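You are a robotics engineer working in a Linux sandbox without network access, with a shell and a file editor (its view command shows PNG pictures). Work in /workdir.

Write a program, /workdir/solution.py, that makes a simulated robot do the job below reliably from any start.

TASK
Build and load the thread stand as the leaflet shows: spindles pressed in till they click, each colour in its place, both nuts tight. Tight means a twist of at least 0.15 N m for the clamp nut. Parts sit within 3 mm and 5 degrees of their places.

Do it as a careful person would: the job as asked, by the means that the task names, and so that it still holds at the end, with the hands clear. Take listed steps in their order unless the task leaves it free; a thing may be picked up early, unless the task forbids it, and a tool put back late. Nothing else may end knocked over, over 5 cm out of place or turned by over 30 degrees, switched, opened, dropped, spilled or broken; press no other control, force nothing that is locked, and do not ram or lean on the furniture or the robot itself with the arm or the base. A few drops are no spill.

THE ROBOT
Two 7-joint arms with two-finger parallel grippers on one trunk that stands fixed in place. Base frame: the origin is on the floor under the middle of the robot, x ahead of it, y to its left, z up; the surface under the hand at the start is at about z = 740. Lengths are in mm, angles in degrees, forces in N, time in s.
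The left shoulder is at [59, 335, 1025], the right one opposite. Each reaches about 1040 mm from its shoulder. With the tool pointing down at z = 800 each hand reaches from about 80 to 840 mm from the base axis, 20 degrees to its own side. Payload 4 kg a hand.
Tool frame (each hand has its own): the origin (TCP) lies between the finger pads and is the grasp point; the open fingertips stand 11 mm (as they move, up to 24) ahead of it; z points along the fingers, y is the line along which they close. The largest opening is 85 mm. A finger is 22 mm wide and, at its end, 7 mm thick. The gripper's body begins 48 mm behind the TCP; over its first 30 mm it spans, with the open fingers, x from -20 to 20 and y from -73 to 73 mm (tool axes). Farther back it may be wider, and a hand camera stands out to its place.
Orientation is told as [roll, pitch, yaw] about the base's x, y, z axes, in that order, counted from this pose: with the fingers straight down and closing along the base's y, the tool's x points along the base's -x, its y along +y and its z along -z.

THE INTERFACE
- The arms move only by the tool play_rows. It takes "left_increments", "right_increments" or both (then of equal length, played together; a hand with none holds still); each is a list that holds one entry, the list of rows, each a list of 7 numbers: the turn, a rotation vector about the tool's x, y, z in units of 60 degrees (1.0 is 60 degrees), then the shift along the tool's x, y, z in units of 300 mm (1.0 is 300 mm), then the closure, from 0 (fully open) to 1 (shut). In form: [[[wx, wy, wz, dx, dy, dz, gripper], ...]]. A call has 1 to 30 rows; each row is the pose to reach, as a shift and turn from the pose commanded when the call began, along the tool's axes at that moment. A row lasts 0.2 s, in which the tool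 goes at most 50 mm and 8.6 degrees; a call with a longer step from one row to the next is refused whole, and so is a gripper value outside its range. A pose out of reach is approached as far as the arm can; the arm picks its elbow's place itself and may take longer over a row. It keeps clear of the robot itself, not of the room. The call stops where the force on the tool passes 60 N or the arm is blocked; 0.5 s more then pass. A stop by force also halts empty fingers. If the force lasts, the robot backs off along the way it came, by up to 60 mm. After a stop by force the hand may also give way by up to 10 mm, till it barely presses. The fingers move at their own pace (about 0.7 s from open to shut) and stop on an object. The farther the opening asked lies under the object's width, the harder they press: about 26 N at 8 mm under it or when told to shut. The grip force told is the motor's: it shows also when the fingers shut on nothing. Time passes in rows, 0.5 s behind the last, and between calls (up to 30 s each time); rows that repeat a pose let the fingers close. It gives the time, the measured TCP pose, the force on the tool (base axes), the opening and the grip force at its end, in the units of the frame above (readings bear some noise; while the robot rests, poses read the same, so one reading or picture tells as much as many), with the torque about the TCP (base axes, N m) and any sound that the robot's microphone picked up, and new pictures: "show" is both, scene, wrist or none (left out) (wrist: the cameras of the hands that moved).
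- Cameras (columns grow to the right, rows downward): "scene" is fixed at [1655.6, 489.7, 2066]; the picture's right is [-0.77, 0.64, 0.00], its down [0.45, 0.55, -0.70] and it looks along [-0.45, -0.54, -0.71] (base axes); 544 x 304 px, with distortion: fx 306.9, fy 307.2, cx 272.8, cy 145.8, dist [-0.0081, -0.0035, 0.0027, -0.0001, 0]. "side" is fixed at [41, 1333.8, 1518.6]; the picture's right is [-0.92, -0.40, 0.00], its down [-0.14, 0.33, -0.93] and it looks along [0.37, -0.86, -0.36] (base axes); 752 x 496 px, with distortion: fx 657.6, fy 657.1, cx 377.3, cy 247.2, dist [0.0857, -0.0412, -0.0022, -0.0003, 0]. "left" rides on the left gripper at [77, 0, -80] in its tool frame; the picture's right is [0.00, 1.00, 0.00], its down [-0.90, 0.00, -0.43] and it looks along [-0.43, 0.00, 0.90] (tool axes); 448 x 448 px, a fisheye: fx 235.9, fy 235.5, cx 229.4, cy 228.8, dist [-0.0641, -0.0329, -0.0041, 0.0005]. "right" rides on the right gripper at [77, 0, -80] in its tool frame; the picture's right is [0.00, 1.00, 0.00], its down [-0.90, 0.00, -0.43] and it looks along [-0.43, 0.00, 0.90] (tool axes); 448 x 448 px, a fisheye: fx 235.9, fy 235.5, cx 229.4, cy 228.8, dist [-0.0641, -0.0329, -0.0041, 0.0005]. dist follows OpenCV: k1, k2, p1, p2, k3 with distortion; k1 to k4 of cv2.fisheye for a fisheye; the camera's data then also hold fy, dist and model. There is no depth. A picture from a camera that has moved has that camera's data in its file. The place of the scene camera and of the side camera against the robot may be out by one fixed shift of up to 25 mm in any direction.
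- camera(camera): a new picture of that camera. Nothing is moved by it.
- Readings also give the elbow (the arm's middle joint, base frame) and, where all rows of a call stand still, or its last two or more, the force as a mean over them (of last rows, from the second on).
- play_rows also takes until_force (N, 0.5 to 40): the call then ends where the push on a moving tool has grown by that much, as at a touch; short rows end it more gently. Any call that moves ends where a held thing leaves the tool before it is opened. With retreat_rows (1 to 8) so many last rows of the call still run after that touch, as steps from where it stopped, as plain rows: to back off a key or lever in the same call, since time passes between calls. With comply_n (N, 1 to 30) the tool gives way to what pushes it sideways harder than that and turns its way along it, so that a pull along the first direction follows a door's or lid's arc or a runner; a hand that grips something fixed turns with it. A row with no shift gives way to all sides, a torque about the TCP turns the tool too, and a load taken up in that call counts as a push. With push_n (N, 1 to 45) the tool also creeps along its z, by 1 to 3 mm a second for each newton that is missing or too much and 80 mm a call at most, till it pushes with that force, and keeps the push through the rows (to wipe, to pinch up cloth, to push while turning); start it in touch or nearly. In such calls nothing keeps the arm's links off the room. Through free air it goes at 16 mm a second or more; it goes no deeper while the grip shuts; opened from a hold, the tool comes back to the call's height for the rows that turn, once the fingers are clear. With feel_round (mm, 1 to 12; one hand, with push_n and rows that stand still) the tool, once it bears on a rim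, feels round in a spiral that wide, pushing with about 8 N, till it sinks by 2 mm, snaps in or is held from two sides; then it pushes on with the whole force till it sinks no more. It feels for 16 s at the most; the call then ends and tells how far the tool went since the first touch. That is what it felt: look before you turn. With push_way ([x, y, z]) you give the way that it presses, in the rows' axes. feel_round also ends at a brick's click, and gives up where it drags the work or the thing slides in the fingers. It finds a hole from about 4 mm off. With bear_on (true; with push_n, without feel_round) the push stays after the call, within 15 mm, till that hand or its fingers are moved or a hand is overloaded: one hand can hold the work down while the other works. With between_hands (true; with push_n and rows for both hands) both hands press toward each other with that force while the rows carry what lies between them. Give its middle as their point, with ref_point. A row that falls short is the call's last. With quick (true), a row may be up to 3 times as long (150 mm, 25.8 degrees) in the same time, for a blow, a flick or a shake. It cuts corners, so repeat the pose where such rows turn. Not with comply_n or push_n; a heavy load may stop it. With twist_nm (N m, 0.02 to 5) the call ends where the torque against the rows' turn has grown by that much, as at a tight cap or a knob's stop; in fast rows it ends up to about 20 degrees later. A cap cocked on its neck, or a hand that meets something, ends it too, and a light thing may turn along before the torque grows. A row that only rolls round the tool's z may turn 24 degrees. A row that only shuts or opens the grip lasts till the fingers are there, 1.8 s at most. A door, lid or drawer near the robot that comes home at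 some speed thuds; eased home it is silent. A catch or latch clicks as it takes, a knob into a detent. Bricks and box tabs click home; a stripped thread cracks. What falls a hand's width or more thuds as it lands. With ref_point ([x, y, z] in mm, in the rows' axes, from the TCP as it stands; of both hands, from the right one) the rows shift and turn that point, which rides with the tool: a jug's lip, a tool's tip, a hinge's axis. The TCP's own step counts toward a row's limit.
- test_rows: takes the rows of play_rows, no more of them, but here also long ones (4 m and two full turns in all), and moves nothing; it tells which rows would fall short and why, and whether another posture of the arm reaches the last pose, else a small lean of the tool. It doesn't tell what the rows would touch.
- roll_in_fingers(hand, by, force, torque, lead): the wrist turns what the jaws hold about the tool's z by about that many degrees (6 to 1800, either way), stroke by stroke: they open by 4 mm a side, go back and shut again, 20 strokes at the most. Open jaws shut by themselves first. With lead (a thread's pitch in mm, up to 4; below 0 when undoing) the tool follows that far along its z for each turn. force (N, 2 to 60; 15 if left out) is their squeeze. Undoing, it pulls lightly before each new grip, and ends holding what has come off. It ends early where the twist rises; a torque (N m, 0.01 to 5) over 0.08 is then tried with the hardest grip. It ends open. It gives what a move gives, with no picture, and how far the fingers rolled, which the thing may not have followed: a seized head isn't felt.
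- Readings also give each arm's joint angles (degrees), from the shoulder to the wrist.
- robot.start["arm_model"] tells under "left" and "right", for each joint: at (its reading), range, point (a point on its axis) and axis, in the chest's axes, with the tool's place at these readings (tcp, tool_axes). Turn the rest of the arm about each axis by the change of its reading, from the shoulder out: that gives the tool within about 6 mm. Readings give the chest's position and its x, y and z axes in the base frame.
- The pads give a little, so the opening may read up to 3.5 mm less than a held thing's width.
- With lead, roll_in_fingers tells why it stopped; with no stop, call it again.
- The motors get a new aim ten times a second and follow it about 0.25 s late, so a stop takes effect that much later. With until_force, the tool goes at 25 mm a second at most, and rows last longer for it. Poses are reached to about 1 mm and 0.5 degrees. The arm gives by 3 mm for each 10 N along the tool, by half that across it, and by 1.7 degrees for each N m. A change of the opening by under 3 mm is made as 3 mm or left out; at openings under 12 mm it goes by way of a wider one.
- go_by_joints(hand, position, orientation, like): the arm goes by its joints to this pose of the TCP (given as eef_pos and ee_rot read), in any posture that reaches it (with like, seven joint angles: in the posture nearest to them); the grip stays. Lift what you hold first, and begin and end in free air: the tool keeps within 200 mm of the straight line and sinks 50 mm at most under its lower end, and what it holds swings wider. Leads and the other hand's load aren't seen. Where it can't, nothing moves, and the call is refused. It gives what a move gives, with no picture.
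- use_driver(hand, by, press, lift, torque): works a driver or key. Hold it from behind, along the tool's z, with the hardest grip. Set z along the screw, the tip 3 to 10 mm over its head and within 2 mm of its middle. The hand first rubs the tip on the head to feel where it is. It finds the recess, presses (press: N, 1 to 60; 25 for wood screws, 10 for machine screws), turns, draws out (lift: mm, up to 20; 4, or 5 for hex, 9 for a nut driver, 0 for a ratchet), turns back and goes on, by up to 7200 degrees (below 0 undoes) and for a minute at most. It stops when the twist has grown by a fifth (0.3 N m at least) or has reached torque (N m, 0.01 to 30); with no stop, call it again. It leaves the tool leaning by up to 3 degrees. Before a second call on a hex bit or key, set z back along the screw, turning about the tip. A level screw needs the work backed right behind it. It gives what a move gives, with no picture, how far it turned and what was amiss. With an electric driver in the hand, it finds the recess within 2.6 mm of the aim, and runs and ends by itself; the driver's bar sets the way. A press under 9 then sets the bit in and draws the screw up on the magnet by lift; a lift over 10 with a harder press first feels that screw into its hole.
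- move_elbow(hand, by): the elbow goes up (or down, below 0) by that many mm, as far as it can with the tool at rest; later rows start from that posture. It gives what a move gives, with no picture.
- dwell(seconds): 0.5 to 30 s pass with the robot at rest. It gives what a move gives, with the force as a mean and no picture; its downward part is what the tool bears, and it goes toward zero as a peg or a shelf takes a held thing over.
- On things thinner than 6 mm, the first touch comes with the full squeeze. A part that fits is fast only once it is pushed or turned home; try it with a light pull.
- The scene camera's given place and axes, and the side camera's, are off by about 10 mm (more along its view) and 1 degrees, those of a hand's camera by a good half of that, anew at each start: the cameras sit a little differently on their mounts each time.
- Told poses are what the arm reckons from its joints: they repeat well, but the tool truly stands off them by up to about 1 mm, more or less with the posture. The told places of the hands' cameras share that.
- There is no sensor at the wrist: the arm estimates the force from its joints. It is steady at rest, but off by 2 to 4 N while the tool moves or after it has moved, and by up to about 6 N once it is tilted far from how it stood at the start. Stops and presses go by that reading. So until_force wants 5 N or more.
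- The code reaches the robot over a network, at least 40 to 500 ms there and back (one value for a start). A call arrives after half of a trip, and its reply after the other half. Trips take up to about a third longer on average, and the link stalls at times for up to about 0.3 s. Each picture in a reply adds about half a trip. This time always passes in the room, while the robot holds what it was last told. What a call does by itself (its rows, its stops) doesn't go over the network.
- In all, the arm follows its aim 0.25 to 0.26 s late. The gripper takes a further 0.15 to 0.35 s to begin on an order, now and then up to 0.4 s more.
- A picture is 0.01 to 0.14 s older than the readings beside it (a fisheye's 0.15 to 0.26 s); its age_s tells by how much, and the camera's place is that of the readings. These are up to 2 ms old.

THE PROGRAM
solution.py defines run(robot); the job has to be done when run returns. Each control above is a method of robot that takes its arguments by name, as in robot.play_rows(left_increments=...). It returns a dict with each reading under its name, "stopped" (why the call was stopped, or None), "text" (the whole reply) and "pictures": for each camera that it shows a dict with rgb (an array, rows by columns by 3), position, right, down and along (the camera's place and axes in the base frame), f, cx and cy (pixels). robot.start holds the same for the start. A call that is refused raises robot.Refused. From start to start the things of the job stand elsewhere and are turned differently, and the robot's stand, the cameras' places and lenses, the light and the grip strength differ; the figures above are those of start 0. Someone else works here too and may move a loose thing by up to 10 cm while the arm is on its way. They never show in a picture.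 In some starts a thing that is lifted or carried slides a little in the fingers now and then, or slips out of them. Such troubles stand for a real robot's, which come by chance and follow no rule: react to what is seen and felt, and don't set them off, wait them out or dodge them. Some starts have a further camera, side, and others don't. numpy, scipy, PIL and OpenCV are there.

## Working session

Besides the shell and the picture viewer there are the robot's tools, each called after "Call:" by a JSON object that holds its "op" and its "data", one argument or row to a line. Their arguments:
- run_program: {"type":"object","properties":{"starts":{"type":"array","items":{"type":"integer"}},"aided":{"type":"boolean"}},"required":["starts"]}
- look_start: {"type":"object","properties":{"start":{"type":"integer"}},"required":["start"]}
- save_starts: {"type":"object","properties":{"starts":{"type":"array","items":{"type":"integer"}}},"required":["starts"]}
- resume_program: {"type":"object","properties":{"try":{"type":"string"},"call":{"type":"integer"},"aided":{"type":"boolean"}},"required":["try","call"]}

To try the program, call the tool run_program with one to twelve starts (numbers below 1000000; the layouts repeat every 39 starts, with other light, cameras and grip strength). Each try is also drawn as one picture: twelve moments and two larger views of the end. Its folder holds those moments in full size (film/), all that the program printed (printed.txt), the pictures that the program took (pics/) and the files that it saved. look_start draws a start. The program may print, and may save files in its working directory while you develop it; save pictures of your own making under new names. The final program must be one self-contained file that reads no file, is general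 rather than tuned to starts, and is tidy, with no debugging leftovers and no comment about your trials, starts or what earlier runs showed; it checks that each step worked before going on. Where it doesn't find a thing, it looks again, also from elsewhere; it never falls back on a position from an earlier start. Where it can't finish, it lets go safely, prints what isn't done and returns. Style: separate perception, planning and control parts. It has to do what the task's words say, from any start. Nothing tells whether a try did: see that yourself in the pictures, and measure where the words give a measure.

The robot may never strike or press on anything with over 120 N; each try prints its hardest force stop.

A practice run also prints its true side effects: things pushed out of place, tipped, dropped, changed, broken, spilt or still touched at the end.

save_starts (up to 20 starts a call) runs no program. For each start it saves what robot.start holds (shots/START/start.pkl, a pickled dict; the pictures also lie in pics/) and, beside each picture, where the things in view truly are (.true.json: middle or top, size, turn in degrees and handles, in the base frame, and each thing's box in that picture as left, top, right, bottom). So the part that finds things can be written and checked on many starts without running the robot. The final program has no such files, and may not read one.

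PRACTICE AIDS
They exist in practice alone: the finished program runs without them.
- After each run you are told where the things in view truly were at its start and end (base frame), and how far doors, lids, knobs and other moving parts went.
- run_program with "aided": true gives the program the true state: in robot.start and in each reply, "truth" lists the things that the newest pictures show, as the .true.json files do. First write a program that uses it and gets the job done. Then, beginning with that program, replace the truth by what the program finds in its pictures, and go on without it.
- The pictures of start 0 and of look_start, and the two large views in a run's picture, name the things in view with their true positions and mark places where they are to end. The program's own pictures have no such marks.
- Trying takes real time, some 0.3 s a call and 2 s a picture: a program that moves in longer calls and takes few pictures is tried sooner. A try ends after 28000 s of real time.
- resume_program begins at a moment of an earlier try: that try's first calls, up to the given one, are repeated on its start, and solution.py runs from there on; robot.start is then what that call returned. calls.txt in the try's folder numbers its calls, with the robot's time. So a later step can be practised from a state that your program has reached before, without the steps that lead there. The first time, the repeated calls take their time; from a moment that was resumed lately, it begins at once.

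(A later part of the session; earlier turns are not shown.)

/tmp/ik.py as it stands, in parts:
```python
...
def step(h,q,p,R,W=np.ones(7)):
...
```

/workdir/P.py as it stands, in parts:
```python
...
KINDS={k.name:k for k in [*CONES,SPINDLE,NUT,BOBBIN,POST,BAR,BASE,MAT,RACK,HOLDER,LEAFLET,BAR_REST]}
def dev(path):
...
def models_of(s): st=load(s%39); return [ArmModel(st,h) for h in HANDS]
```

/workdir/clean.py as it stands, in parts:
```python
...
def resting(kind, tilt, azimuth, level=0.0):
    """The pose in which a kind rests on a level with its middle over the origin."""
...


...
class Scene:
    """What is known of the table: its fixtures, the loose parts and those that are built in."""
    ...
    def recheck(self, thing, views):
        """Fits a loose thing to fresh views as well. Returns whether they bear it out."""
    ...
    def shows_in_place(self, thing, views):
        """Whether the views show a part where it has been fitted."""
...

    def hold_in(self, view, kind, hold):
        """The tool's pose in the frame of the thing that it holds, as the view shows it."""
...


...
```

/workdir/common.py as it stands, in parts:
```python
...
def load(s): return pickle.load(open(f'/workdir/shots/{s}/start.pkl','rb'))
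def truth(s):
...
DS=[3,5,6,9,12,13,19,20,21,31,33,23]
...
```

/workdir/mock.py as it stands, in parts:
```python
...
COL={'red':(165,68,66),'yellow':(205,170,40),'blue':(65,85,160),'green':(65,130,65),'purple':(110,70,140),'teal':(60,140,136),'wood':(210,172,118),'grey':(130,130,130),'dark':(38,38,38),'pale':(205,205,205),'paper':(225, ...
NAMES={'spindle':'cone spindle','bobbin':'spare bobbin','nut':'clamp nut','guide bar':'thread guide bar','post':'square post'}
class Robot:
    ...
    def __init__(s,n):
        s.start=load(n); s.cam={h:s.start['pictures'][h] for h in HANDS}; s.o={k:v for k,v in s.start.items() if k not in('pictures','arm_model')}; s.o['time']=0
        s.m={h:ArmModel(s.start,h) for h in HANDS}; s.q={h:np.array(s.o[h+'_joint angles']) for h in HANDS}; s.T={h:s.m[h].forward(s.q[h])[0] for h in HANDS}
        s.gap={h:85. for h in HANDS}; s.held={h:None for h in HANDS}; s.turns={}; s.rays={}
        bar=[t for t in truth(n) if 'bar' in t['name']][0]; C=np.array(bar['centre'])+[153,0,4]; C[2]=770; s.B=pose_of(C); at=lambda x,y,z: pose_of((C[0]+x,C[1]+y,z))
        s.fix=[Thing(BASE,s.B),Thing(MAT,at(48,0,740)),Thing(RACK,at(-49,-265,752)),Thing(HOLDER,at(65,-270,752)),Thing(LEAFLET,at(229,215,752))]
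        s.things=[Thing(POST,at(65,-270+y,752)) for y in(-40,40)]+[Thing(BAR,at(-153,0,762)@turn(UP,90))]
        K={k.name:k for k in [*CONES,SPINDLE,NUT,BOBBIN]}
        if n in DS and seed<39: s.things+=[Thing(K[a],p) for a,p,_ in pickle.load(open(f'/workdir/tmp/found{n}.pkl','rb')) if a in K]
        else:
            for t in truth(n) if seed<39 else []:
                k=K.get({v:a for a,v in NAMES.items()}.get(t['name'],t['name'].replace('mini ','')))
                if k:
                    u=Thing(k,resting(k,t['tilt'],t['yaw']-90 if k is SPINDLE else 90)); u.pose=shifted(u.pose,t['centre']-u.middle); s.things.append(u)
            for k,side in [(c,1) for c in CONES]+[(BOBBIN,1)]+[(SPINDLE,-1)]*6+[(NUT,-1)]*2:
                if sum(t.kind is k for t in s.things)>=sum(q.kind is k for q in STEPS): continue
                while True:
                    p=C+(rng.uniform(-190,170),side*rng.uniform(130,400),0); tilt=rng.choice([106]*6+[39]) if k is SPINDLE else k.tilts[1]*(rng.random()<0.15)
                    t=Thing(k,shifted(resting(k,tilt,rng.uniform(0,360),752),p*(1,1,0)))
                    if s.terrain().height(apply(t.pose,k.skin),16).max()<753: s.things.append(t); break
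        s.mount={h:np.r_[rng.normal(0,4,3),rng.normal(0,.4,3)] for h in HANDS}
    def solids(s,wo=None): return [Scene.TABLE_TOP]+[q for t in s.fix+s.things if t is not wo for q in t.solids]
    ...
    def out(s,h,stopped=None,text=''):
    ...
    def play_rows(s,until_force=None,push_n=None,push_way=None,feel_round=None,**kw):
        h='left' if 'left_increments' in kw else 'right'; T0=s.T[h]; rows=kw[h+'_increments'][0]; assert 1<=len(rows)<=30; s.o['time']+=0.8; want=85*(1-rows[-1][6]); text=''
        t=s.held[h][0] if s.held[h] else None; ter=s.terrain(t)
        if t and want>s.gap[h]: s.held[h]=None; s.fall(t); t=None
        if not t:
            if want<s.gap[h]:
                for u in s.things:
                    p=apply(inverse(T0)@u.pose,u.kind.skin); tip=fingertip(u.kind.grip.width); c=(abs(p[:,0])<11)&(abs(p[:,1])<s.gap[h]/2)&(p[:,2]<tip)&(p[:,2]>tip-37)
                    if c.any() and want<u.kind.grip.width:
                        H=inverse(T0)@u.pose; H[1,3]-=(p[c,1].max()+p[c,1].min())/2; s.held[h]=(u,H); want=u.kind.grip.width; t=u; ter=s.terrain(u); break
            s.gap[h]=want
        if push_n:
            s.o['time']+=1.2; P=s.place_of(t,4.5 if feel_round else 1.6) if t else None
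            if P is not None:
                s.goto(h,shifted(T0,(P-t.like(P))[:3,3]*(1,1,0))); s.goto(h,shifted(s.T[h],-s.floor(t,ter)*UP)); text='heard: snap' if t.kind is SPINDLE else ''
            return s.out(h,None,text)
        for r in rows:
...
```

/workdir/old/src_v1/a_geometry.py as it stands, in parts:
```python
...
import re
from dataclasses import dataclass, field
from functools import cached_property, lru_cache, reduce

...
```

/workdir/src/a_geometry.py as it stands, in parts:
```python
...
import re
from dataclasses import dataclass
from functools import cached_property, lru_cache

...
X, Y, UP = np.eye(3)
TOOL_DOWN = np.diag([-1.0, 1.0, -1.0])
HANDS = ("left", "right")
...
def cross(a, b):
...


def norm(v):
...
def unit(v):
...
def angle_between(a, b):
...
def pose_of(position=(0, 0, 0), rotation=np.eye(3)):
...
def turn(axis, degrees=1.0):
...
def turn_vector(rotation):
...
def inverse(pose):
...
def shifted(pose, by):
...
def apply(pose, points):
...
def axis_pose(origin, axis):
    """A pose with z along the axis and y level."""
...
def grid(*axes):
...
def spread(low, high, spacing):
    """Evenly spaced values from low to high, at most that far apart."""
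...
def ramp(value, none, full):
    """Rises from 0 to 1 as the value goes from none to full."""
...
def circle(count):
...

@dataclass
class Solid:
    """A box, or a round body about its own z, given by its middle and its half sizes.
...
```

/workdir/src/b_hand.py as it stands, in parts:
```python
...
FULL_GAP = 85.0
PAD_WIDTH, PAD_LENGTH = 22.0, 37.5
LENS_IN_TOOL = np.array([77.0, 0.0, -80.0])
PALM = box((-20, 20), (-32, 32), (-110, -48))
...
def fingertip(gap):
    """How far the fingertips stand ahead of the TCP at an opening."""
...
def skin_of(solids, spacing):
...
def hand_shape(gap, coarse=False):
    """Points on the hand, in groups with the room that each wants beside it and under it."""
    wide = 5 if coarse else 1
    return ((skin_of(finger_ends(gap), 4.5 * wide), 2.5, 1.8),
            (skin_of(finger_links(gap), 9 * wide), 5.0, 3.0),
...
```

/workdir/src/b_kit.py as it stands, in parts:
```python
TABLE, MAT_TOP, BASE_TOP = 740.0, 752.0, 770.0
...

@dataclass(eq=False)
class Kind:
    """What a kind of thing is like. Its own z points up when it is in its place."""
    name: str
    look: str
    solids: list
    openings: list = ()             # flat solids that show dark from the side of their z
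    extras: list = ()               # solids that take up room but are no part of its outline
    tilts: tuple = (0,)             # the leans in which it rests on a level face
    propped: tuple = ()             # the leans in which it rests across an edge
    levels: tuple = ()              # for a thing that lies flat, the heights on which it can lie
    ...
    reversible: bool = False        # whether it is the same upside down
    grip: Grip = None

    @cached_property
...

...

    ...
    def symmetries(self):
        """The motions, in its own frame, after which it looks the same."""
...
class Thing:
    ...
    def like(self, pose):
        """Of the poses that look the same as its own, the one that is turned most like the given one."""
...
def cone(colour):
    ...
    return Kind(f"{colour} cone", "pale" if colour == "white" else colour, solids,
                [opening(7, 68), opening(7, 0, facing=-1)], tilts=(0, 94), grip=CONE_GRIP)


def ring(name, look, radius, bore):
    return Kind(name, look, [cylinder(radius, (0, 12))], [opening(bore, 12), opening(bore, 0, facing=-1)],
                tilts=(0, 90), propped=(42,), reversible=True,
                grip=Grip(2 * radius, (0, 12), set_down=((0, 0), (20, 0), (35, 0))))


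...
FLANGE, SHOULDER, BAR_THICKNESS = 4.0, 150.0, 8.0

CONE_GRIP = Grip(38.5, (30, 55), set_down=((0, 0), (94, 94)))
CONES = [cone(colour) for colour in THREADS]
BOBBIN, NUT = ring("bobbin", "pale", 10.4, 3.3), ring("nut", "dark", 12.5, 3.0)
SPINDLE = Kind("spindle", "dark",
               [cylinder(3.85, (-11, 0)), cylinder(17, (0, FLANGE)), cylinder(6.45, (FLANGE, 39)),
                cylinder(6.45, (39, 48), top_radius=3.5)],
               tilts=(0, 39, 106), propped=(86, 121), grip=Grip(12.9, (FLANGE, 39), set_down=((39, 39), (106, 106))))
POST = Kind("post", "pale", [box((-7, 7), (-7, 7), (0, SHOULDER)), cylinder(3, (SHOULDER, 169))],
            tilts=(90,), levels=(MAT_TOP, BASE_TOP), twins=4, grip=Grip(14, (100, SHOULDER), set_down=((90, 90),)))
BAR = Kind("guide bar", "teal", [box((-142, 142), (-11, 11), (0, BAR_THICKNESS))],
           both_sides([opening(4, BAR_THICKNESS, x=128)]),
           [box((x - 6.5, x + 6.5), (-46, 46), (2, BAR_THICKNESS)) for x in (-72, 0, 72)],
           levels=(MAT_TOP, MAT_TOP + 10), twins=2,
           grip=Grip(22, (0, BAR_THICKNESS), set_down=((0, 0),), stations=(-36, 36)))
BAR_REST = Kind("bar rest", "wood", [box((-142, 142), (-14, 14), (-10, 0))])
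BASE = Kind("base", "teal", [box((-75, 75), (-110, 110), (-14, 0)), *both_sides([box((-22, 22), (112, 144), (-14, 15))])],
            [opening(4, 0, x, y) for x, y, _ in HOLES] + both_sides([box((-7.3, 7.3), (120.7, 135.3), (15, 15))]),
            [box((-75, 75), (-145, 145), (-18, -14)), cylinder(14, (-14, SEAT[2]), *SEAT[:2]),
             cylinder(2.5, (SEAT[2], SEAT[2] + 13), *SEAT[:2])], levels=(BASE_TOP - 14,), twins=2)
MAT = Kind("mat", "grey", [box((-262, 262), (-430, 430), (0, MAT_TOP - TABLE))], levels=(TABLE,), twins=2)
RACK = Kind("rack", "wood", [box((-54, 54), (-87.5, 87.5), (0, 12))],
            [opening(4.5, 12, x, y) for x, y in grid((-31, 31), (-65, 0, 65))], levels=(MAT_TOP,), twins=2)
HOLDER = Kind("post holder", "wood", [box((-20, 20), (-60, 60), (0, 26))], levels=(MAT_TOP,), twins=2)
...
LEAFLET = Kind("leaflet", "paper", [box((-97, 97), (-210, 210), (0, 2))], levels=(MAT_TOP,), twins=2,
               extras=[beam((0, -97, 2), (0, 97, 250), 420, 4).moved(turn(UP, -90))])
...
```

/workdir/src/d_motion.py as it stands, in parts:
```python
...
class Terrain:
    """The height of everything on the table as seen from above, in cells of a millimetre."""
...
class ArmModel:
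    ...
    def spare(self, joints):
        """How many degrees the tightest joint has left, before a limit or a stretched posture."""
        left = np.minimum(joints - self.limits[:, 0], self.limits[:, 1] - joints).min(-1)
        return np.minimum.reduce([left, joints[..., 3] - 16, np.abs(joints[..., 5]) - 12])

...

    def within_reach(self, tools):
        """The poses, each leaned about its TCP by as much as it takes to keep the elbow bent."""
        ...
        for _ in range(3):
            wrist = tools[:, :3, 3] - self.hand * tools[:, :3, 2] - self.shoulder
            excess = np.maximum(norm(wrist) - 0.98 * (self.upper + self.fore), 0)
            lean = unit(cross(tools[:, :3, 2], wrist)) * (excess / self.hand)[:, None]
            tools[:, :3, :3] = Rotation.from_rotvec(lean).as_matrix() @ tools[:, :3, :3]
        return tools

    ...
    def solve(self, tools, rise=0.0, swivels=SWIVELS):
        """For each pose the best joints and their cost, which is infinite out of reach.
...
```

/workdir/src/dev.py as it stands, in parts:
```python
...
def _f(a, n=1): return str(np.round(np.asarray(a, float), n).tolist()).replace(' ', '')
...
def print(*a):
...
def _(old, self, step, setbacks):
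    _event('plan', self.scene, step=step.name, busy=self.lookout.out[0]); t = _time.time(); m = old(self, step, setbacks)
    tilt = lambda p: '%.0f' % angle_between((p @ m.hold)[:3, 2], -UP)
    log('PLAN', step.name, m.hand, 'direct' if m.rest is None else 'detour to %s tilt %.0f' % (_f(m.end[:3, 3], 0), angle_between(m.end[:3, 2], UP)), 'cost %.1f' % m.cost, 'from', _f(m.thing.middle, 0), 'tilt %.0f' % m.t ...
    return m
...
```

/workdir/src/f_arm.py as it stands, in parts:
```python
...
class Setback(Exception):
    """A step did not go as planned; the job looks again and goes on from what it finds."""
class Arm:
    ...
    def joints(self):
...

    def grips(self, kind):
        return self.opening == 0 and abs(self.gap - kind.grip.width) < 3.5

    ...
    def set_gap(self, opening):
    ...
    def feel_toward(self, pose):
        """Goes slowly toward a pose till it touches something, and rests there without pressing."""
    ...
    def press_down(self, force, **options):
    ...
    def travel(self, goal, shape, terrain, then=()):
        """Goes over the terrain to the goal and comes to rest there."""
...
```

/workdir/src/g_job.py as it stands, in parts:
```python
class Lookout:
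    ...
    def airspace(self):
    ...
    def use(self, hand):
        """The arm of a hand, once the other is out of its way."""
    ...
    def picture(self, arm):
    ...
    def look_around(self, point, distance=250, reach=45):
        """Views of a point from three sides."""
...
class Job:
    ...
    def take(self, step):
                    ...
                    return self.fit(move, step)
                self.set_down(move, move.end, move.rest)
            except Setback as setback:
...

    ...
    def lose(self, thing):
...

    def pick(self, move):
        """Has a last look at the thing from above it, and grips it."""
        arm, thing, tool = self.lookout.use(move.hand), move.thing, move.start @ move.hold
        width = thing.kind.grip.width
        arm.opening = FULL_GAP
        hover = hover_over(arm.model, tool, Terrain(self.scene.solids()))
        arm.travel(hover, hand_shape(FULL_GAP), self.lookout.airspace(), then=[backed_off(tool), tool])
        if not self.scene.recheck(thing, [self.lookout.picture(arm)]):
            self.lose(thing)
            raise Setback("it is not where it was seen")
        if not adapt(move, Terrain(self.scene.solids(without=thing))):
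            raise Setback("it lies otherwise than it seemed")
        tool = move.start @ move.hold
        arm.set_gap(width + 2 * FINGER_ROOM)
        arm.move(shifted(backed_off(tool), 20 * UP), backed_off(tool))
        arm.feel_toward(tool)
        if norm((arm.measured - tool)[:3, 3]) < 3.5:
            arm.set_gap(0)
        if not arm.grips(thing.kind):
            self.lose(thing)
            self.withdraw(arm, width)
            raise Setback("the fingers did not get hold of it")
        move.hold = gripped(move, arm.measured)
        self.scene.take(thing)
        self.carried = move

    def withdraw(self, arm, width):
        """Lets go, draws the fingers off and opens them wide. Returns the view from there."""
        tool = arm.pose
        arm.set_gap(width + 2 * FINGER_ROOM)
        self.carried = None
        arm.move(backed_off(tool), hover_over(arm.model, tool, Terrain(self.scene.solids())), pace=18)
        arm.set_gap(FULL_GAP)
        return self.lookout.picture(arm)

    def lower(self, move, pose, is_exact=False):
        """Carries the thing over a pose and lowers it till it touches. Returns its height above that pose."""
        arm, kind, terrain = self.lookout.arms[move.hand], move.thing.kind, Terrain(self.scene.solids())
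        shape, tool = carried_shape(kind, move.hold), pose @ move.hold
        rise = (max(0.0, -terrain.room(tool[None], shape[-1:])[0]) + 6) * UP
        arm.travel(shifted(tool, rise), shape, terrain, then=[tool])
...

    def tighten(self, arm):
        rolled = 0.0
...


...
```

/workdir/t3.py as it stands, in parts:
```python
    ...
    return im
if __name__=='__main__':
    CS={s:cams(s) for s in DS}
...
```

View /workdir/v/plan.png

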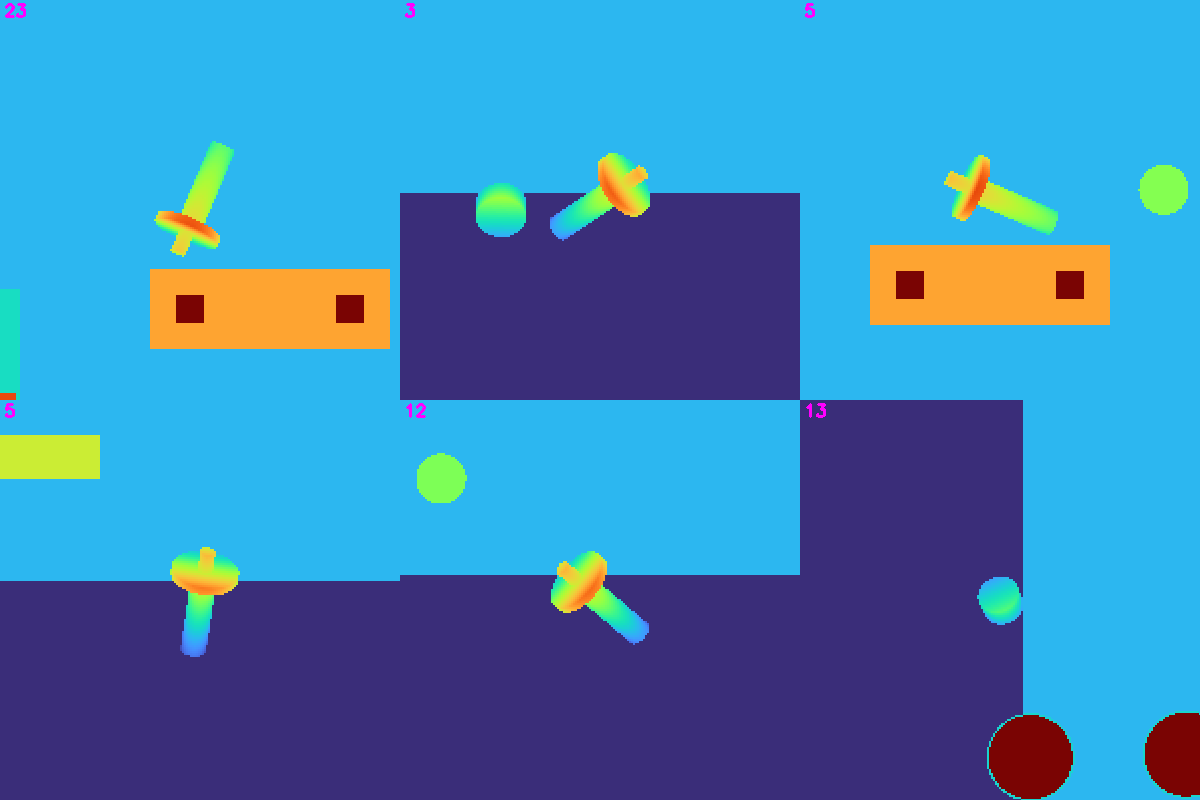

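```bash
cd /workdir && python3 - <<'E'
p='/workdir/src/b_kit.py'; s=open(p).read()
a=s.index("@dataclass\nclass Grip"); b=s.index("@dataclass(eq=False)\nclass Kind")
s=s[:a]+'''@dataclass(eq=False)
class Grip:
    """A way to hold a kind: the pads close along the y of a frame and bear on a stretch of its z."""
    width: float
    span: tuple
    frame: np.ndarray = field(default_factory=pose_of)
    cost: float = 0.0


'''+s[b:]
s=s.replace("    grip: Grip = None\n","""    grips: tuple = ()               # those without a cost will do for fitting it, the others only for shifting it
    set_down: tuple = ((0, 0),)     # pairs of a lean in which it may be let go and the one in which it then rests
""")
s=s.replace("tilts=(0, 94), grip=CONE_GRIP)","tilts=(0, 94),\n                grips=CONE_GRIPS, set_down=((0, 0), (94, 94)))")
s=s.replace("CONE_GRIP = Grip(38.5, (30, 55), set_down=((0, 0), (94, 94)))","ALONG_AXIS = turn(X, 90)\nCONE_GRIPS = [Grip(38.5, (30, 55))]")
s=s.replace('''                tilts=(0, 90), propped=(42,), reversible=True,
                grip=Grip(2 * radius, (0, 12), set_down=((0, 0), (20, 0), (35, 0))))''','''                tilts=(0, 90), propped=(42,), reversible=True, set_down=((0, 0), (20, 0), (35, 0), (90, 90)),
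                grips=[Grip(2 * radius, (0, 12)), Grip(12, (0, radius), shifted(ALONG_AXIS, 6 * UP), cost=3)])''')
s=s.replace('''propped=(86, 121), grip=Grip(12.9, (FLANGE, 39), set_down=((39, 39), (106, 106))))''','''propped=(86, 121), set_down=((39, 39), (106, 106)),
               grips=[Grip(12.9, (FLANGE, 39)), Grip(34, (0, FLANGE), cost=3),
                      Grip(FLANGE, (9, 17), shifted(ALONG_AXIS, FLANGE / 2 * UP), cost=4)])''')
s=s.replace("grip=Grip(14, (100, SHOULDER), set_down=((90, 90),)))","grips=[Grip(14, (100, SHOULDER))],\n            set_down=((90, 90),))")
s=s.replace("grip=Grip(22, (0, BAR_THICKNESS), set_down=((0, 0),), stations=(-36, 36)))","grips=[Grip(22, (0, BAR_THICKNESS), pose_of(36 * X))])")
open(p,'w').write(s)
p='/workdir/src/a_geometry.py'; s=open(p).read()
s=s.replace("from dataclasses import dataclass\n","from dataclasses import dataclass, field\n"); open(p,'w').write(s)
p='/workdir/src/d_motion.py'; s=open(p).read()
s=s.replace("np.minimum(joints - self.limits[:, 0], self.limits[:, 1] - joints).min(-1)\n        return np.minimum.reduce([left, joints[..., 3] - 16, np.abs(joints[..., 5]) - 12])",
"np.minimum(joints - self.limits[:, 0], self.limits[:, 1] - joints).min(-1)\n        return np.minimum.reduce([left, joints[..., 3] - 12, np.abs(joints[..., 5]) - 12])")
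open(p,'w').write(s)
E
cat > src/d_grasp.py <<'E'


BACK_OFF, STEEPEST = 35.0, 72.0
# Ever tighter ways to work: the room between each open finger and the thing, a scale for the side margins, a cost.
TIGHTNESS = ((7.0, 2.4, 0.0), (7.0, 1.6, 0.6), (7.0, 1.0, 1.5), (4.5, 1.0, 3.0), (3.0, 0.4, 7.0))


@lru_cache(maxsize=None)
def holds_on(kind, grip):
    """Tool poses in a kind's frame, by lean and offset, and their costs: infinite where the pads bear badly."""
    tip, line = fingertip(grip.width), np.outer(spread(*grip.span, 0.5), UP)
    skin = apply(inverse(grip.frame), kind.skin)
    wide = np.abs(skin[:, 1]) > grip.width / 2 + 1.2
    on_pad = grid(spread(-21, 21, 3), (0,), tip - spread(-8, 26, 2))
    poses, costs = [], []
    for lean in spread(-150, 150, 10):
        pose = shifted(turn(Y, 180 + lean), line.mean(0))
        x, _, z = (apply(inverse(pose), line) + on_pad[:, None]).T
        bearing = ramp(np.minimum.reduce([PAD_WIDTH / 2 - np.abs(x), tip - z, z - tip + PAD_LENGTH]), 0, 4)
        share = bearing.sum(0) / min(len(line), 40)
        aside = np.abs((bearing * x).sum(0)) / (bearing.sum(0) + 0.1)
        points = apply(inverse(pose), skin) + on_pad[:, None]
        fouls = (np.abs(points[:, wide, 0]) < PAD_WIDTH / 2 + 2.5) & (points[:, wide, 2] < tip + 2.5)
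        fouls = fouls.any(1) | (points[..., 2] < -30).any(1) | (share < 0.42)
        poses.append(grip.frame @ shifted(np.tile(pose, (len(on_pad), 1, 1)), -on_pad @ pose[:3, :3].T))
        costs.append(np.where(fouls, np.inf, grip.cost + 3 * np.maximum(1.2 - share, 0) + aside / 5))
    return np.array(poses), np.array(costs)


def is_axial(holds):
    """Whether the tool's z lies on the held thing's axis."""
    return (holds[..., 2, 2] < -0.999) & (norm(holds[..., :2, 3]) < 1.4)


def awkwardness(tools):
    """A cost for leaning the tool, and more so for fingers that do not close on the level."""
    lean = angle_between(tools[..., :3, 2], -UP)
    return np.where(lean < STEEPEST, (lean / 45) ** 2 + 3 * np.abs(tools[..., 2, 1]), np.inf)


def backed_off(tool, by=BACK_OFF):
    return tool @ pose_of(-by * UP)


def room_to_work(terrain, tool, width, opening, aside):
    """How much lower the tool could be and still come in open, close on a width, open again and leave."""
    way_in = np.array([backed_off(tool, by) for by in spread(0, BACK_OFF, 18)])
    return min(terrain.room(way_in, hand_shape(opening), aside).min(),
               terrain.room(tool[None], hand_shape(width), aside)[0])


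def hover_over(model, tool, terrain):
    """Where the hand, wide open, has a good look at the place where it grips."""
    hover = shifted(backed_off(tool), 35 * UP)
    lack = max(0.0, -terrain.room(hover[None], hand_shape(FULL_GAP), aside=1.5)[0])
    return model.within_reach([shifted(hover, lack * UP)])[0]


@dataclass
class Stop:
    """One end of a move: the thing's pose there, and how wide the fingers may open."""
    pose: np.ndarray
    opening: float


@dataclass
class Move:
    """A thing carried by one hand. The hold is the tool's pose in the thing's frame."""
    thing: Thing
    hand: str
    grip: Grip
    hold: np.ndarray
    start: Stop
    end: Stop
    cost: float = 0.0
    rest: np.ndarray = None         # where it comes to rest if it is only set down

    @property
    def shape(self):
        return (*hand_shape(self.grip.width), (apply(inverse(self.hold), self.thing.kind.skin), 4.0, 2.0))

    def lack_of_room(self, stop, terrain):
        return max(0.0, -room_to_work(terrain, stop.pose @ self.hold, self.grip.width, stop.opening, aside=0.4))

    def adapt(self, terrain):
        """Aims anew at the thing, which has been seen again. Returns whether the move still suits it."""
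        aim = self.start.pose @ self.hold
        self.start.pose = self.thing.like(self.start.pose)
        change, lack = inverse(aim) @ self.start.pose @ self.hold, self.lack_of_room(self.start, terrain)
        self.hold = shifted(self.hold, lack * self.start.pose[2, :3])
        return lack < 3 and norm(change[:3, 3]) < 12 and norm(turn_vector(change)) < 10

    def close_at(self, tool):
        """Notes where the fingers truly closed; they centre the thing between them."""
        self.hold = self.hold @ pose_of(apply(inverse(self.start.pose @ self.hold), tool[:3, 3]) * (1, 0, 1))


class Reach:
    """What it costs each hand to have a thing in its fingers: by hand, site, twin, lean and offset."""

    def __init__(self, planner, width, stances, holds, is_open):
        self.terrain, self.width, self.stances = planner.terrain, width, stances
        self.tools = stances[:, :, None, None] @ holds
        costs = np.where(is_open, awkwardness(self.tools), np.inf)
        is_open, (room, aside, _) = np.isfinite(costs), TIGHTNESS[-1]
        clears = self.terrain.room(self.tools[is_open], hand_shape(width + 2 * room, coarse=True), aside) > 0
        costs[is_open] += np.where(clears, 0, np.inf)
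        is_open = np.isfinite(costs).any(-1)
        self.costs = np.array([costs] * len(HANDS))
        for model, costs in zip(planner.models, self.costs):
            effort = model.solve(self.tools[is_open][:, 0], rise=65)[1]
            costs[is_open] += (effort + planner.whim(len(effort)))[:, None]
        self.least, self.openings = self.costs.min(2), {}

    def best(self, hand, site, lean, offset):
        """The stop at the cheapest twin, if that has had its close check. Otherwise it gets that now."""
        site = min(site, len(self.stances) - 1)
        twin = self.costs[hand, site, :, lean, offset].argmin()
        entry, extra = (site, twin, lean, offset), np.inf
        if entry in self.openings:
            return Stop(self.stances[site, twin], self.openings[entry])
        for room, aside, cost in TIGHTNESS:
            if room_to_work(self.terrain, self.tools[entry], self.width, self.width + 2 * room, aside) > 0:
                self.openings[entry], extra = self.width + 2 * room, cost
                break
        self.costs[(slice(None), *entry)] += extra
        self.least[:, site] = self.costs[:, site].min(1)
        return None


class Leg:
    """The ways to carry a thing in one grip between two sets of stances, each by site and twin."""
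    OFFSETS = 6

    def __init__(self, planner, grip, starts, ends, axial=False):
        self.thing, self.grip = planner.thing, grip
        holds, costs = holds_on(self.thing.kind, grip)
        ranks = np.where(is_axial(holds) | (not axial), costs, np.inf)
        for stances in (starts, ends):
            samples, is_open = stances[::-(-len(stances) // 8)].reshape(-1, 1, 4, 4), np.isfinite(ranks)
            ranks[is_open] += self._fingertip_costs(planner.terrain, samples @ holds[is_open]).min(0)
        chosen = np.arange(len(holds))[:, None], np.argsort(ranks, axis=1)[:, :self.OFFSETS]
        self.holds, self.costs = holds[chosen], costs[chosen] + planner.hand_costs[:, None, None, None]
        self.ends = [Reach(planner, grip.width, stances, self.holds, np.isfinite(ranks[chosen]))
                     for stances in (starts, ends)]

    def _fingertip_costs(self, terrain, tools):
        """A quick guess at the cost of each tool pose, from the room at its fingertips alone."""
        leaning, costs = awkwardness(tools), np.full(tools.shape[:-2], np.inf)
        is_open = np.isfinite(leaning)
        for room, aside, cost in TIGHTNESS[::-2]:
            inner, outer = self.grip.width / 2, self.grip.width / 2 + room + 7.5
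            tips = grid((-PAD_WIDTH / 2, PAD_WIDTH / 2), (-outer, -inner, inner, outer), [fingertip(self.grip.width)])
            is_open[is_open] = terrain.room(tools[is_open], [(tips, *FINGER_MARGINS)], aside) > 0
            costs[is_open] = leaning[is_open] + cost
        return costs

    def totals(self):
        """The costs by hand, site, lean and offset."""
        return self.ends[0].least + self.ends[1].least + self.costs

    def move(self, site):
        """The cheapest move for a site, or None if that was still to be checked."""
        totals = self.totals()[:, site]
        hand, lean, offset = np.unravel_index(totals.argmin(), totals.shape)
        stops = [reach.best(hand, site, lean, offset) for reach in self.ends]
        return Move(self.thing, HANDS[hand], self.grip, self.holds[lean, offset], *stops) if all(stops) else None


class Planner:
    """Finds how one thing gets to a place: straight there, or by way of a free spot on the mat."""
    DETOUR = 3.0

    def __init__(self, thing, terrain, models, busy_hand, setbacks):
        self.thing, self.kind, self.terrain, self.models = thing, thing.kind, terrain, models
        self.hand_costs = np.array([0.5 * (hand != busy_hand) for hand in HANDS])
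        self.setbacks, self.random = setbacks, np.random.default_rng(setbacks)
        level = axis_pose(thing.pose[:3, 3], thing.pose[:3, 2])
        self.starts = (thing.like(level) @ self.kind.symmetries)[None]

    def whim(self, count):
        """Costs by chance, so that another way is tried after setbacks."""
        return 0.7 * self.setbacks * self.random.random(count)

    def _last_leg(self, starts, place):
        ends = place @ self.kind.symmetries[:len(self.kind.symmetries) // (1 + self.kind.reversible)]
        return Leg(self, self.kind.grips[0], starts, ends[None], axial=self.kind is NUT)

    @staticmethod
    def _cheapest(legs, costs, limit=np.inf):
        """The site at which the legs together cost least, and the first leg's move for it."""
        while True:
            totals = costs + sum(leg.totals().min((0, 2, 3)) for leg in legs)
            site = totals.argmin()
            if totals[site] >= limit:
                return site, None
            moves = [leg.move(site) for leg in legs]
            if all(moves):
                moves[0].cost = totals[site]
                return site, moves[0]

    def direct(self, place):
        return self._cheapest([self._last_leg(self.starts, place)], 0.0)[1]

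    def by_detour(self, place, limit):
        """A move that sets the thing down where it is easier to take on, for a cost under the limit, or None."""
        sites = [(spot, azimuth) for spot in self._free_spots(place) for azimuth in range(0, 360, 20)]
        far = np.array([norm(spot - self.thing.middle) + norm(spot - place[:3, 3]) for spot, _ in sites])
        best, both_ways = None, np.array([np.eye(4), turn(UP, 180)])
        for let_go, rest in self.kind.set_down if sites else ():
            ends, rests = (np.array([shifted(resting(self.kind, tilt, azimuth), spot) @ both_ways
                                     for spot, azimuth in sites]) for tilt in (let_go, rest))
            is_halfway = self.kind.reversible and rest
            onward = [] if is_halfway else [self._last_leg(rests, place)]
            costs = self.DETOUR + far / 1000 + (let_go - rest) / 40 + 12 * bool(is_halfway)
            for grip in self.kind.grips:
                if limit > costs.min() + grip.cost + 3:
                    site, move = self._cheapest([Leg(self, grip, self.starts, shifted(ends, UP)), *onward], costs, limit)
                    if move:
                        best, limit, move.rest = move, move.cost, rests[site, 0]
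        return best

    def _free_spots(self, place, count=10):
        """Spots on the mat, well apart, that have the most room around them."""
        spots = place[:3, 3] * (1, 1, 0) + grid(spread(-260, 260, 13), spread(-450, 450, 15), (MAT_TOP,))
        reach = self.kind.size / 2
        is_free = np.abs(self.terrain.height(spots, reach + 4) - MAT_TOP) < 1.5
        for offset in (reach + 25) * circle(8):
            is_free &= self.terrain.height(spots + offset) > MAT_TOP - 1.5
        room = sum(self.terrain.height(spots, reach + more) < MAT_TOP + 20 for more in (20, 45, 80))
        upright = shifted(np.tile(pose_of(rotation=TOOL_DOWN), (len(spots), 1, 1)), spots + 30 * UP)
        is_free &= np.any([model.excess(upright) < -30 for model in self.models], axis=0)
        merit, chosen = np.where(is_free, room - norm(spots - place[:3, 3]) / 200, -np.inf), []
        while len(chosen) < count and np.isfinite(merit.max()):
            chosen.append(spots[merit.argmax()])
            merit[norm(spots - chosen[-1]) < 85] = -np.inf
        return chosen


def best_move(planners, place):
    """The cheapest first move for any of the things, or None."""
    best = min(filter(None, [planner.direct(place) for planner in planners]), key=lambda move: move.cost, default=None)
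    for planner in planners:
        if best is None or best.cost > (8 if best.rest is None else 11):
            best = planner.by_detour(place, best.cost if best else np.inf) or best
    return best
E
python3 - <<'E'
p='/workdir/src/d_motion.py'; s=open(p).read()
s=s.replace('''    def within_reach(self, tools):''','''    def excess(self, tools):
        """How much farther out the wrist would be than it can with the elbow still bent."""
        return norm(tools[:, :3, 3] - self.hand * tools[:, :3, 2] - self.shoulder) - 0.98 * (self.upper + self.fore)

    def within_reach(self, tools):''').replace('''            wrist = tools[:, :3, 3] - self.hand * tools[:, :3, 2] - self.shoulder
            excess = np.maximum(norm(wrist) - 0.98 * (self.upper + self.fore), 0)
            lean = unit(cross(tools[:, :3, 2], wrist)) * (excess / self.hand)[:, None]
''','''            axes = unit(cross(tools[:, :3, 2], tools[:, :3, 3] - self.shoulder))
            lean = axes * np.maximum(self.excess(tools), 0)[:, None] / self.hand
''')
open(p,'w').write(s)
p='/workdir/src/b_hand.py'; s=open(p).read()
s=s.replace("LENS_IN_TOOL =","FINGER_MARGINS = (2.5, 1.8)\nLENS_IN_TOOL =").replace("4.5 * wide), 2.5, 1.8)","4.5 * wide), *FINGER_MARGINS)")
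open(p,'w').write(s)
p='/workdir/src/f_arm.py'; s=open(p).read()
s=s.replace('''    def grips(self, kind):
        return self.opening == 0 and abs(self.gap - kind.grip.width) < 3.5''','''    def holds(self, width):
        return self.opening == 0 and abs(self.gap - width) < min(3.5, 0.7 * width)''')
open(p,'w').write(s)
p='/workdir/src/g_job.py'; s=open(p).read()
s=s.replace("self.set_down(move, move.end, move.rest)","self.set_down(move, move.end, move.rest)")
a=s.index("    def pick(self"); b=s.index("    def tighten(")
s=s[:a]+'''    def pick(self, move):
        """Has a last look at the thing from above it, and grips it."""
        arm, thing, tool = self.lookout.use(move.hand), move.thing, move.start.pose @ move.hold
        arm.opening = FULL_GAP
        hover = hover_over(arm.model, tool, Terrain(self.scene.solids()))
        arm.travel(hover, hand_shape(FULL_GAP), self.lookout.airspace(), then=[backed_off(tool), tool])
        if not self.scene.recheck(thing, [self.lookout.picture(arm)]):
            self.lose(thing)
            raise Setback("it is not where it was seen")
        if not move.adapt(Terrain(self.scene.solids(without=thing))):
            raise Setback("it lies otherwise than it seemed")
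        tool = move.start.pose @ move.hold
        arm.set_gap(move.start.opening)
        arm.move(shifted(backed_off(tool), 20 * UP), backed_off(tool))
        arm.feel_toward(tool)
        if norm((arm.measured - tool)[:3, 3]) < 3.5:
            arm.set_gap(0)
        if not arm.holds(move.grip.width):
            self.lose(thing)
            self.withdraw(arm, move.start.opening)
            raise Setback("the fingers did not get hold of it")
        move.close_at(arm.measured)
        self.scene.take(thing)
        self.carried = move

    def withdraw(self, arm, opening):
        """Lets go, draws the fingers off and opens them wide. Returns the view from there."""
        tool = arm.pose
        arm.set_gap(opening)
        self.carried = None
        arm.move(backed_off(tool), hover_over(arm.model, tool, Terrain(self.scene.solids())), pace=18)
        arm.set_gap(FULL_GAP)
        return self.lookout.picture(arm)

    def lower(self, move, stop, is_exact=False):
        """Carries the thing over a stop and lowers it till it touches. Returns its height above the stop."""
        arm, terrain, tool = self.lookout.arms[move.hand], Terrain(self.scene.solids()), stop.pose @ move.hold
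        rise = (max(0.0, -terrain.room(tool[None], move.shape[-1:])[0]) + 6) * UP
        arm.travel(shifted(tool, rise), move.shape, terrain, then=[tool])
        move.hold = self.scene.hold_in(self.lookout.picture(arm), move.thing.kind, move.hold)
        if is_exact and move.lack_of_room(stop, terrain) > 3:
            raise Setback("it has slid in the fingers")
        if norm((stop.pose @ move.hold - tool)[:3, 3]) > 0.7:
            arm.move(shifted(stop.pose @ move.hold, rise))
        arm.clicked = False
        arm.feel_toward(shifted(stop.pose @ move.hold, -6 * UP))
        return self.height(move, stop)

    def height(self, move, stop):
        """How far the thing in the fingers stands above a stop."""
        arm = self.lookout.arms[move.hand]
        if not arm.holds(move.grip.width):
            raise Setback("it has slipped out of the fingers")
        return (arm.measured @ inverse(move.hold) - stop.pose)[2, 3]

    def set_down(self, move, stop, rest):
        arm, thing = self.lookout.arms[move.hand], move.thing
        if self.lower(move, stop) > 8:
            arm.press_down(self.SEEK_FORCE, feel_round=self.SEEK_WIDTH)
        thing.pose = rest
        self.scene.loose.append(thing)
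        thing.views = [self.withdraw(arm, stop.opening)]

    def put_back(self):
        """Empties the hand after a setback: the thing goes back to where it came from, or has been dropped."""
        move = self.carried
        if move and self.lookout.arms[move.hand].holds(move.grip.width):
            self.set_down(move, move.start, move.start.pose)
        elif move:
            arm = self.lookout.arms[move.hand]
            self.astray = arm.pose[:3, 3]
            self.withdraw(arm, move.start.opening)

    def fit(self, move, step):
        """Lowers the thing into its place, makes it fast and sees that it is there."""
        arm, thing, stop = self.lookout.arms[move.hand], move.thing, move.end
        stop.pose = self.scene.bases[move.hand] @ inverse(self.scene.base) @ stop.pose
        proud = self.THREAD_LENGTH if step.kind is NUT else 0.0
        force = self.CLICK_FORCE if step.kind is SPINDLE else self.SEEK_FORCE
        if self.lower(move, stop, is_exact=True) > proud + 3:
            arm.press_down(force, feel_round=self.SEEK_WIDTH)
        if step.kind is SPINDLE and not arm.clicked and self.height(move, stop) < 6:
            arm.press_down(force)
        if not (arm.clicked if step.kind is SPINDLE else self.height(move, stop) < proud + 3):
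            raise Setback("it does not go home")
        if step.kind is NUT:
            self.tighten(arm)
        thing.pose = stop.pose
        self.scene.built.append(thing)
        views = [self.withdraw(arm, stop.opening)]
        if not (self.scene.shows_in_place(thing, views)
                or self.scene.shows_in_place(thing, self.lookout.look_around(thing.middle, 200, 0) or views)):
            self.scene.built.remove(thing)
            self.astray = thing.middle
            raise Setback("it does not show in its place")

'''+s[b:]
open(p,'w').write(s)
p='/workdir/src/dev.py'; s=open(p).read()
s=s.replace("angle_between((p @ m.hold)","angle_between((p.pose @ m.hold)").replace("_f(m.end[:3, 3], 0), angle_between(m.end[:3, 2], UP)","_f(m.end.pose[:3, 3], 0), angle_between(m.end.pose[:3, 2], UP)").replace("'hold', _f(m.hold[:3, 3]),","'hold', _f(m.hold[:3, 3]), 'w', m.grip.width, m.start.opening, m.end.opening,")
open(p,'w').write(s)
p='/workdir/mock.py'; s=open(p).read()
s=s.replace('''                    p=apply(inverse(T0)@u.pose,u.kind.skin); tip=fingertip(u.kind.grip.width); c=''','''                    p=apply(inverse(T0)@u.pose,skin_of(u.kind.solids,2)); tip=fingertip(u.kind.grips[0].width); c=''')
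s=s.replace("if c.any() and want<u.kind.grip.width:","if c.any() and want<4:").replace("want=u.kind.grip.width; t=u","want=min((g.width for g in u.kind.grips),key=lambda w:abs(w-np.ptp(p[c,1]))); t=u")
open(p,'w').write(s)
E
cat > t16.py <<'E'
from P import *
# can each loose thing be taken, with all others still there?
NAMES={'cone spindle':'spindle','spare bobbin':'bobbin'}
def layout(n):
    C=np.array([t for t in truth(n) if 'bar' in t['name']][0]['centre'])+[153,0,4]; C[2]=770; at=lambda x,y,z: pose_of((C[0]+x,C[1]+y,z)); sc=Scene(); sc.base=pose_of(C)
    sc.fixtures={t.kind:t for t in [Thing(BASE,sc.base),Thing(MAT,at(48,0,740)),Thing(RACK,at(-49,-265,752)),Thing(HOLDER,at(65,-270,752)),Thing(LEAFLET,at(229,215,752))]}
    sc.loose=[Thing(POST,at(65,-270+y,752)) for y in(-40,40)]+[Thing(BAR,at(-153,0,762)@turn(UP,90))]
    for t in truth(n):
        k=KINDS.get(NAMES.get(t['name'],t['name'].replace('mini ','')))
        if k and k is not BAR:
            u=Thing(k,resting(k,t['tilt'],t['yaw']-90 if k is SPINDLE else 180 if n==17 else 90)); u.pose=shifted(u.pose,t['centre']-u.middle)
            if all(norm(u.middle-v.middle)>5 for v in sc.loose): sc.loose.append(u)
    if n in DS: sc.loose+=[Thing(NUT,p) for a,p,_ in pickle.load(open(f'tmp/found{n}.pkl','rb')) if a=='nut']
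    return sc
if __name__=='__main__':
  for n in map(int,sys.argv[1:]):
    sc=layout(n); M=models_of(n); out=[]; t0=time.time()
    for th in sc.loose:
        pl=Planner(th,Terrain(sc.solids(th)),M,'right',0); cs=[]
        for g in th.kind.grips:
            leg=Leg(pl,g,pl.starts,pl.starts); m=pl._cheapest([leg],0.)[1]; cs.append(m.cost/2 if m else np.inf)
            if cs[0]<5: break
        if cs[0]>=5: out.append('%s%s t%.0f %s'%(th.kind.name[:5],(th.middle-sc.base[:3,3])[:2].round().astype(int).tolist(),th.tilt,'/'.join('%.1f'%c for c in cs)))
    print(n,sc.base[:2,3].astype(int),len(sc.loose),' | '.join(out),flush=True)
E
export OMP_NUM_THREADS=1; (timeout 560 python3 t16.py $(seq 0 2 38) > tmp/o1 & timeout 560 python3 t16.py $(seq 1 2 38) > tmp/o2; wait); sort -n tmp/o1 tmp/o2
```

```text
0 [505 -65] 16 
1 [555 -65] 16 spind[-116, -343] t106 inf/3.3/3.8
2 [605 -65] 16 spind[66, -181] t106 8.1/2.1/5.7
3 [505 -65] 18 spind[-219, -322] t121 inf/2.5/5.6
4 [605  35] 16 spind[103, -178] t106 7.6/3.1/7.1 | spind[113, -270] t106 inf/inf/inf
5 [ 505 -115] 18 spind[-225, -192] t124 8.1/2.4/7.1 | spind[106, -275] t106 inf/11.7/5.1
6 [505 -15] 18 
7 [605 -15] 16 
8 [555  85] 16 spind[89, -346] t106 inf/2.3/inf
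9 [555  35] 18 
10 [505  35] 16 spind[-112, -177] t106 inf/2.2/3.9 | spind[13, -336] t106 inf/3.0/4.6
11 [455 -15] 16 spind[-120, -184] t106 5.9/3.1/4.1
12 [505 -15] 18 spind[-226, -257] t121 11.2/2.2/5.9
13 [555  85] 18 
14 [605  35] 16 
15 [455  35] 16 
16 [455 -65] 16 spind[-218, -253] t86 inf/3.3/6.1
17 [555 -65] 16 
18 [ 555 -115] 16 spind[13, -295] t84 5.5/inf/5.2 | spind[103, -192] t106 9.4/3.0/7.3
19 [ 505 -115] 18 
20 [555  35] 18 spind[123, -243] t106 7.6/7.5/4.5
21 [605 -15] 18 
22 [ 505 -115] 16 
23 [ 655 -115] 18 spind[120, -235] t106 inf/inf/inf
24 [505 -15] 16 spind[62, -188] t106 inf/2.4/5.7
25 [555 -15] 16 spind[109, -261] t106 9.7/3.0/5.2
26 [455  85] 16 spind[-146, -335] t106 inf/2.2/4.0 | spind[-140, -299] t106 inf/5.5/4.1 | spind[76, -363] t106 9.4/3.7/4.6
27 [605 -15] 16 spind[116, -224] t106 9.9/3.8/inf
28 [555 -15] 16 spind[54, -346] t106 inf/5.2/5.3
29 [605  85] 16 spind[103, -265] t106 inf/inf/inf
30 [605  35] 16 spind[118, -228] t106 9.7/5.0/6.7
31 [605 -65] 18 spind[122, -209] t106 8.0/7.2/11.9
32 [655 -15] 16 
33 [605 -15] 18 spind[26, -226] t106 inf/inf/4.3 | spind[129, -243] t106 7.5/9.3/5.6
34 [555 -65] 16 spind[105, -259] t106 inf/inf/inf
35 [ 555 -115] 16 spind[18, -343] t106 inf/7.5/4.8
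36 [ 605 -115] 16 spind[114, -233] t106 7.6/inf/6.4
37 [605  85] 16 spind[107, -267] t106 inf/inf/inf
38 [555  85] 16 spind[-123, -314] t106 8.5/2.8/3.9
```

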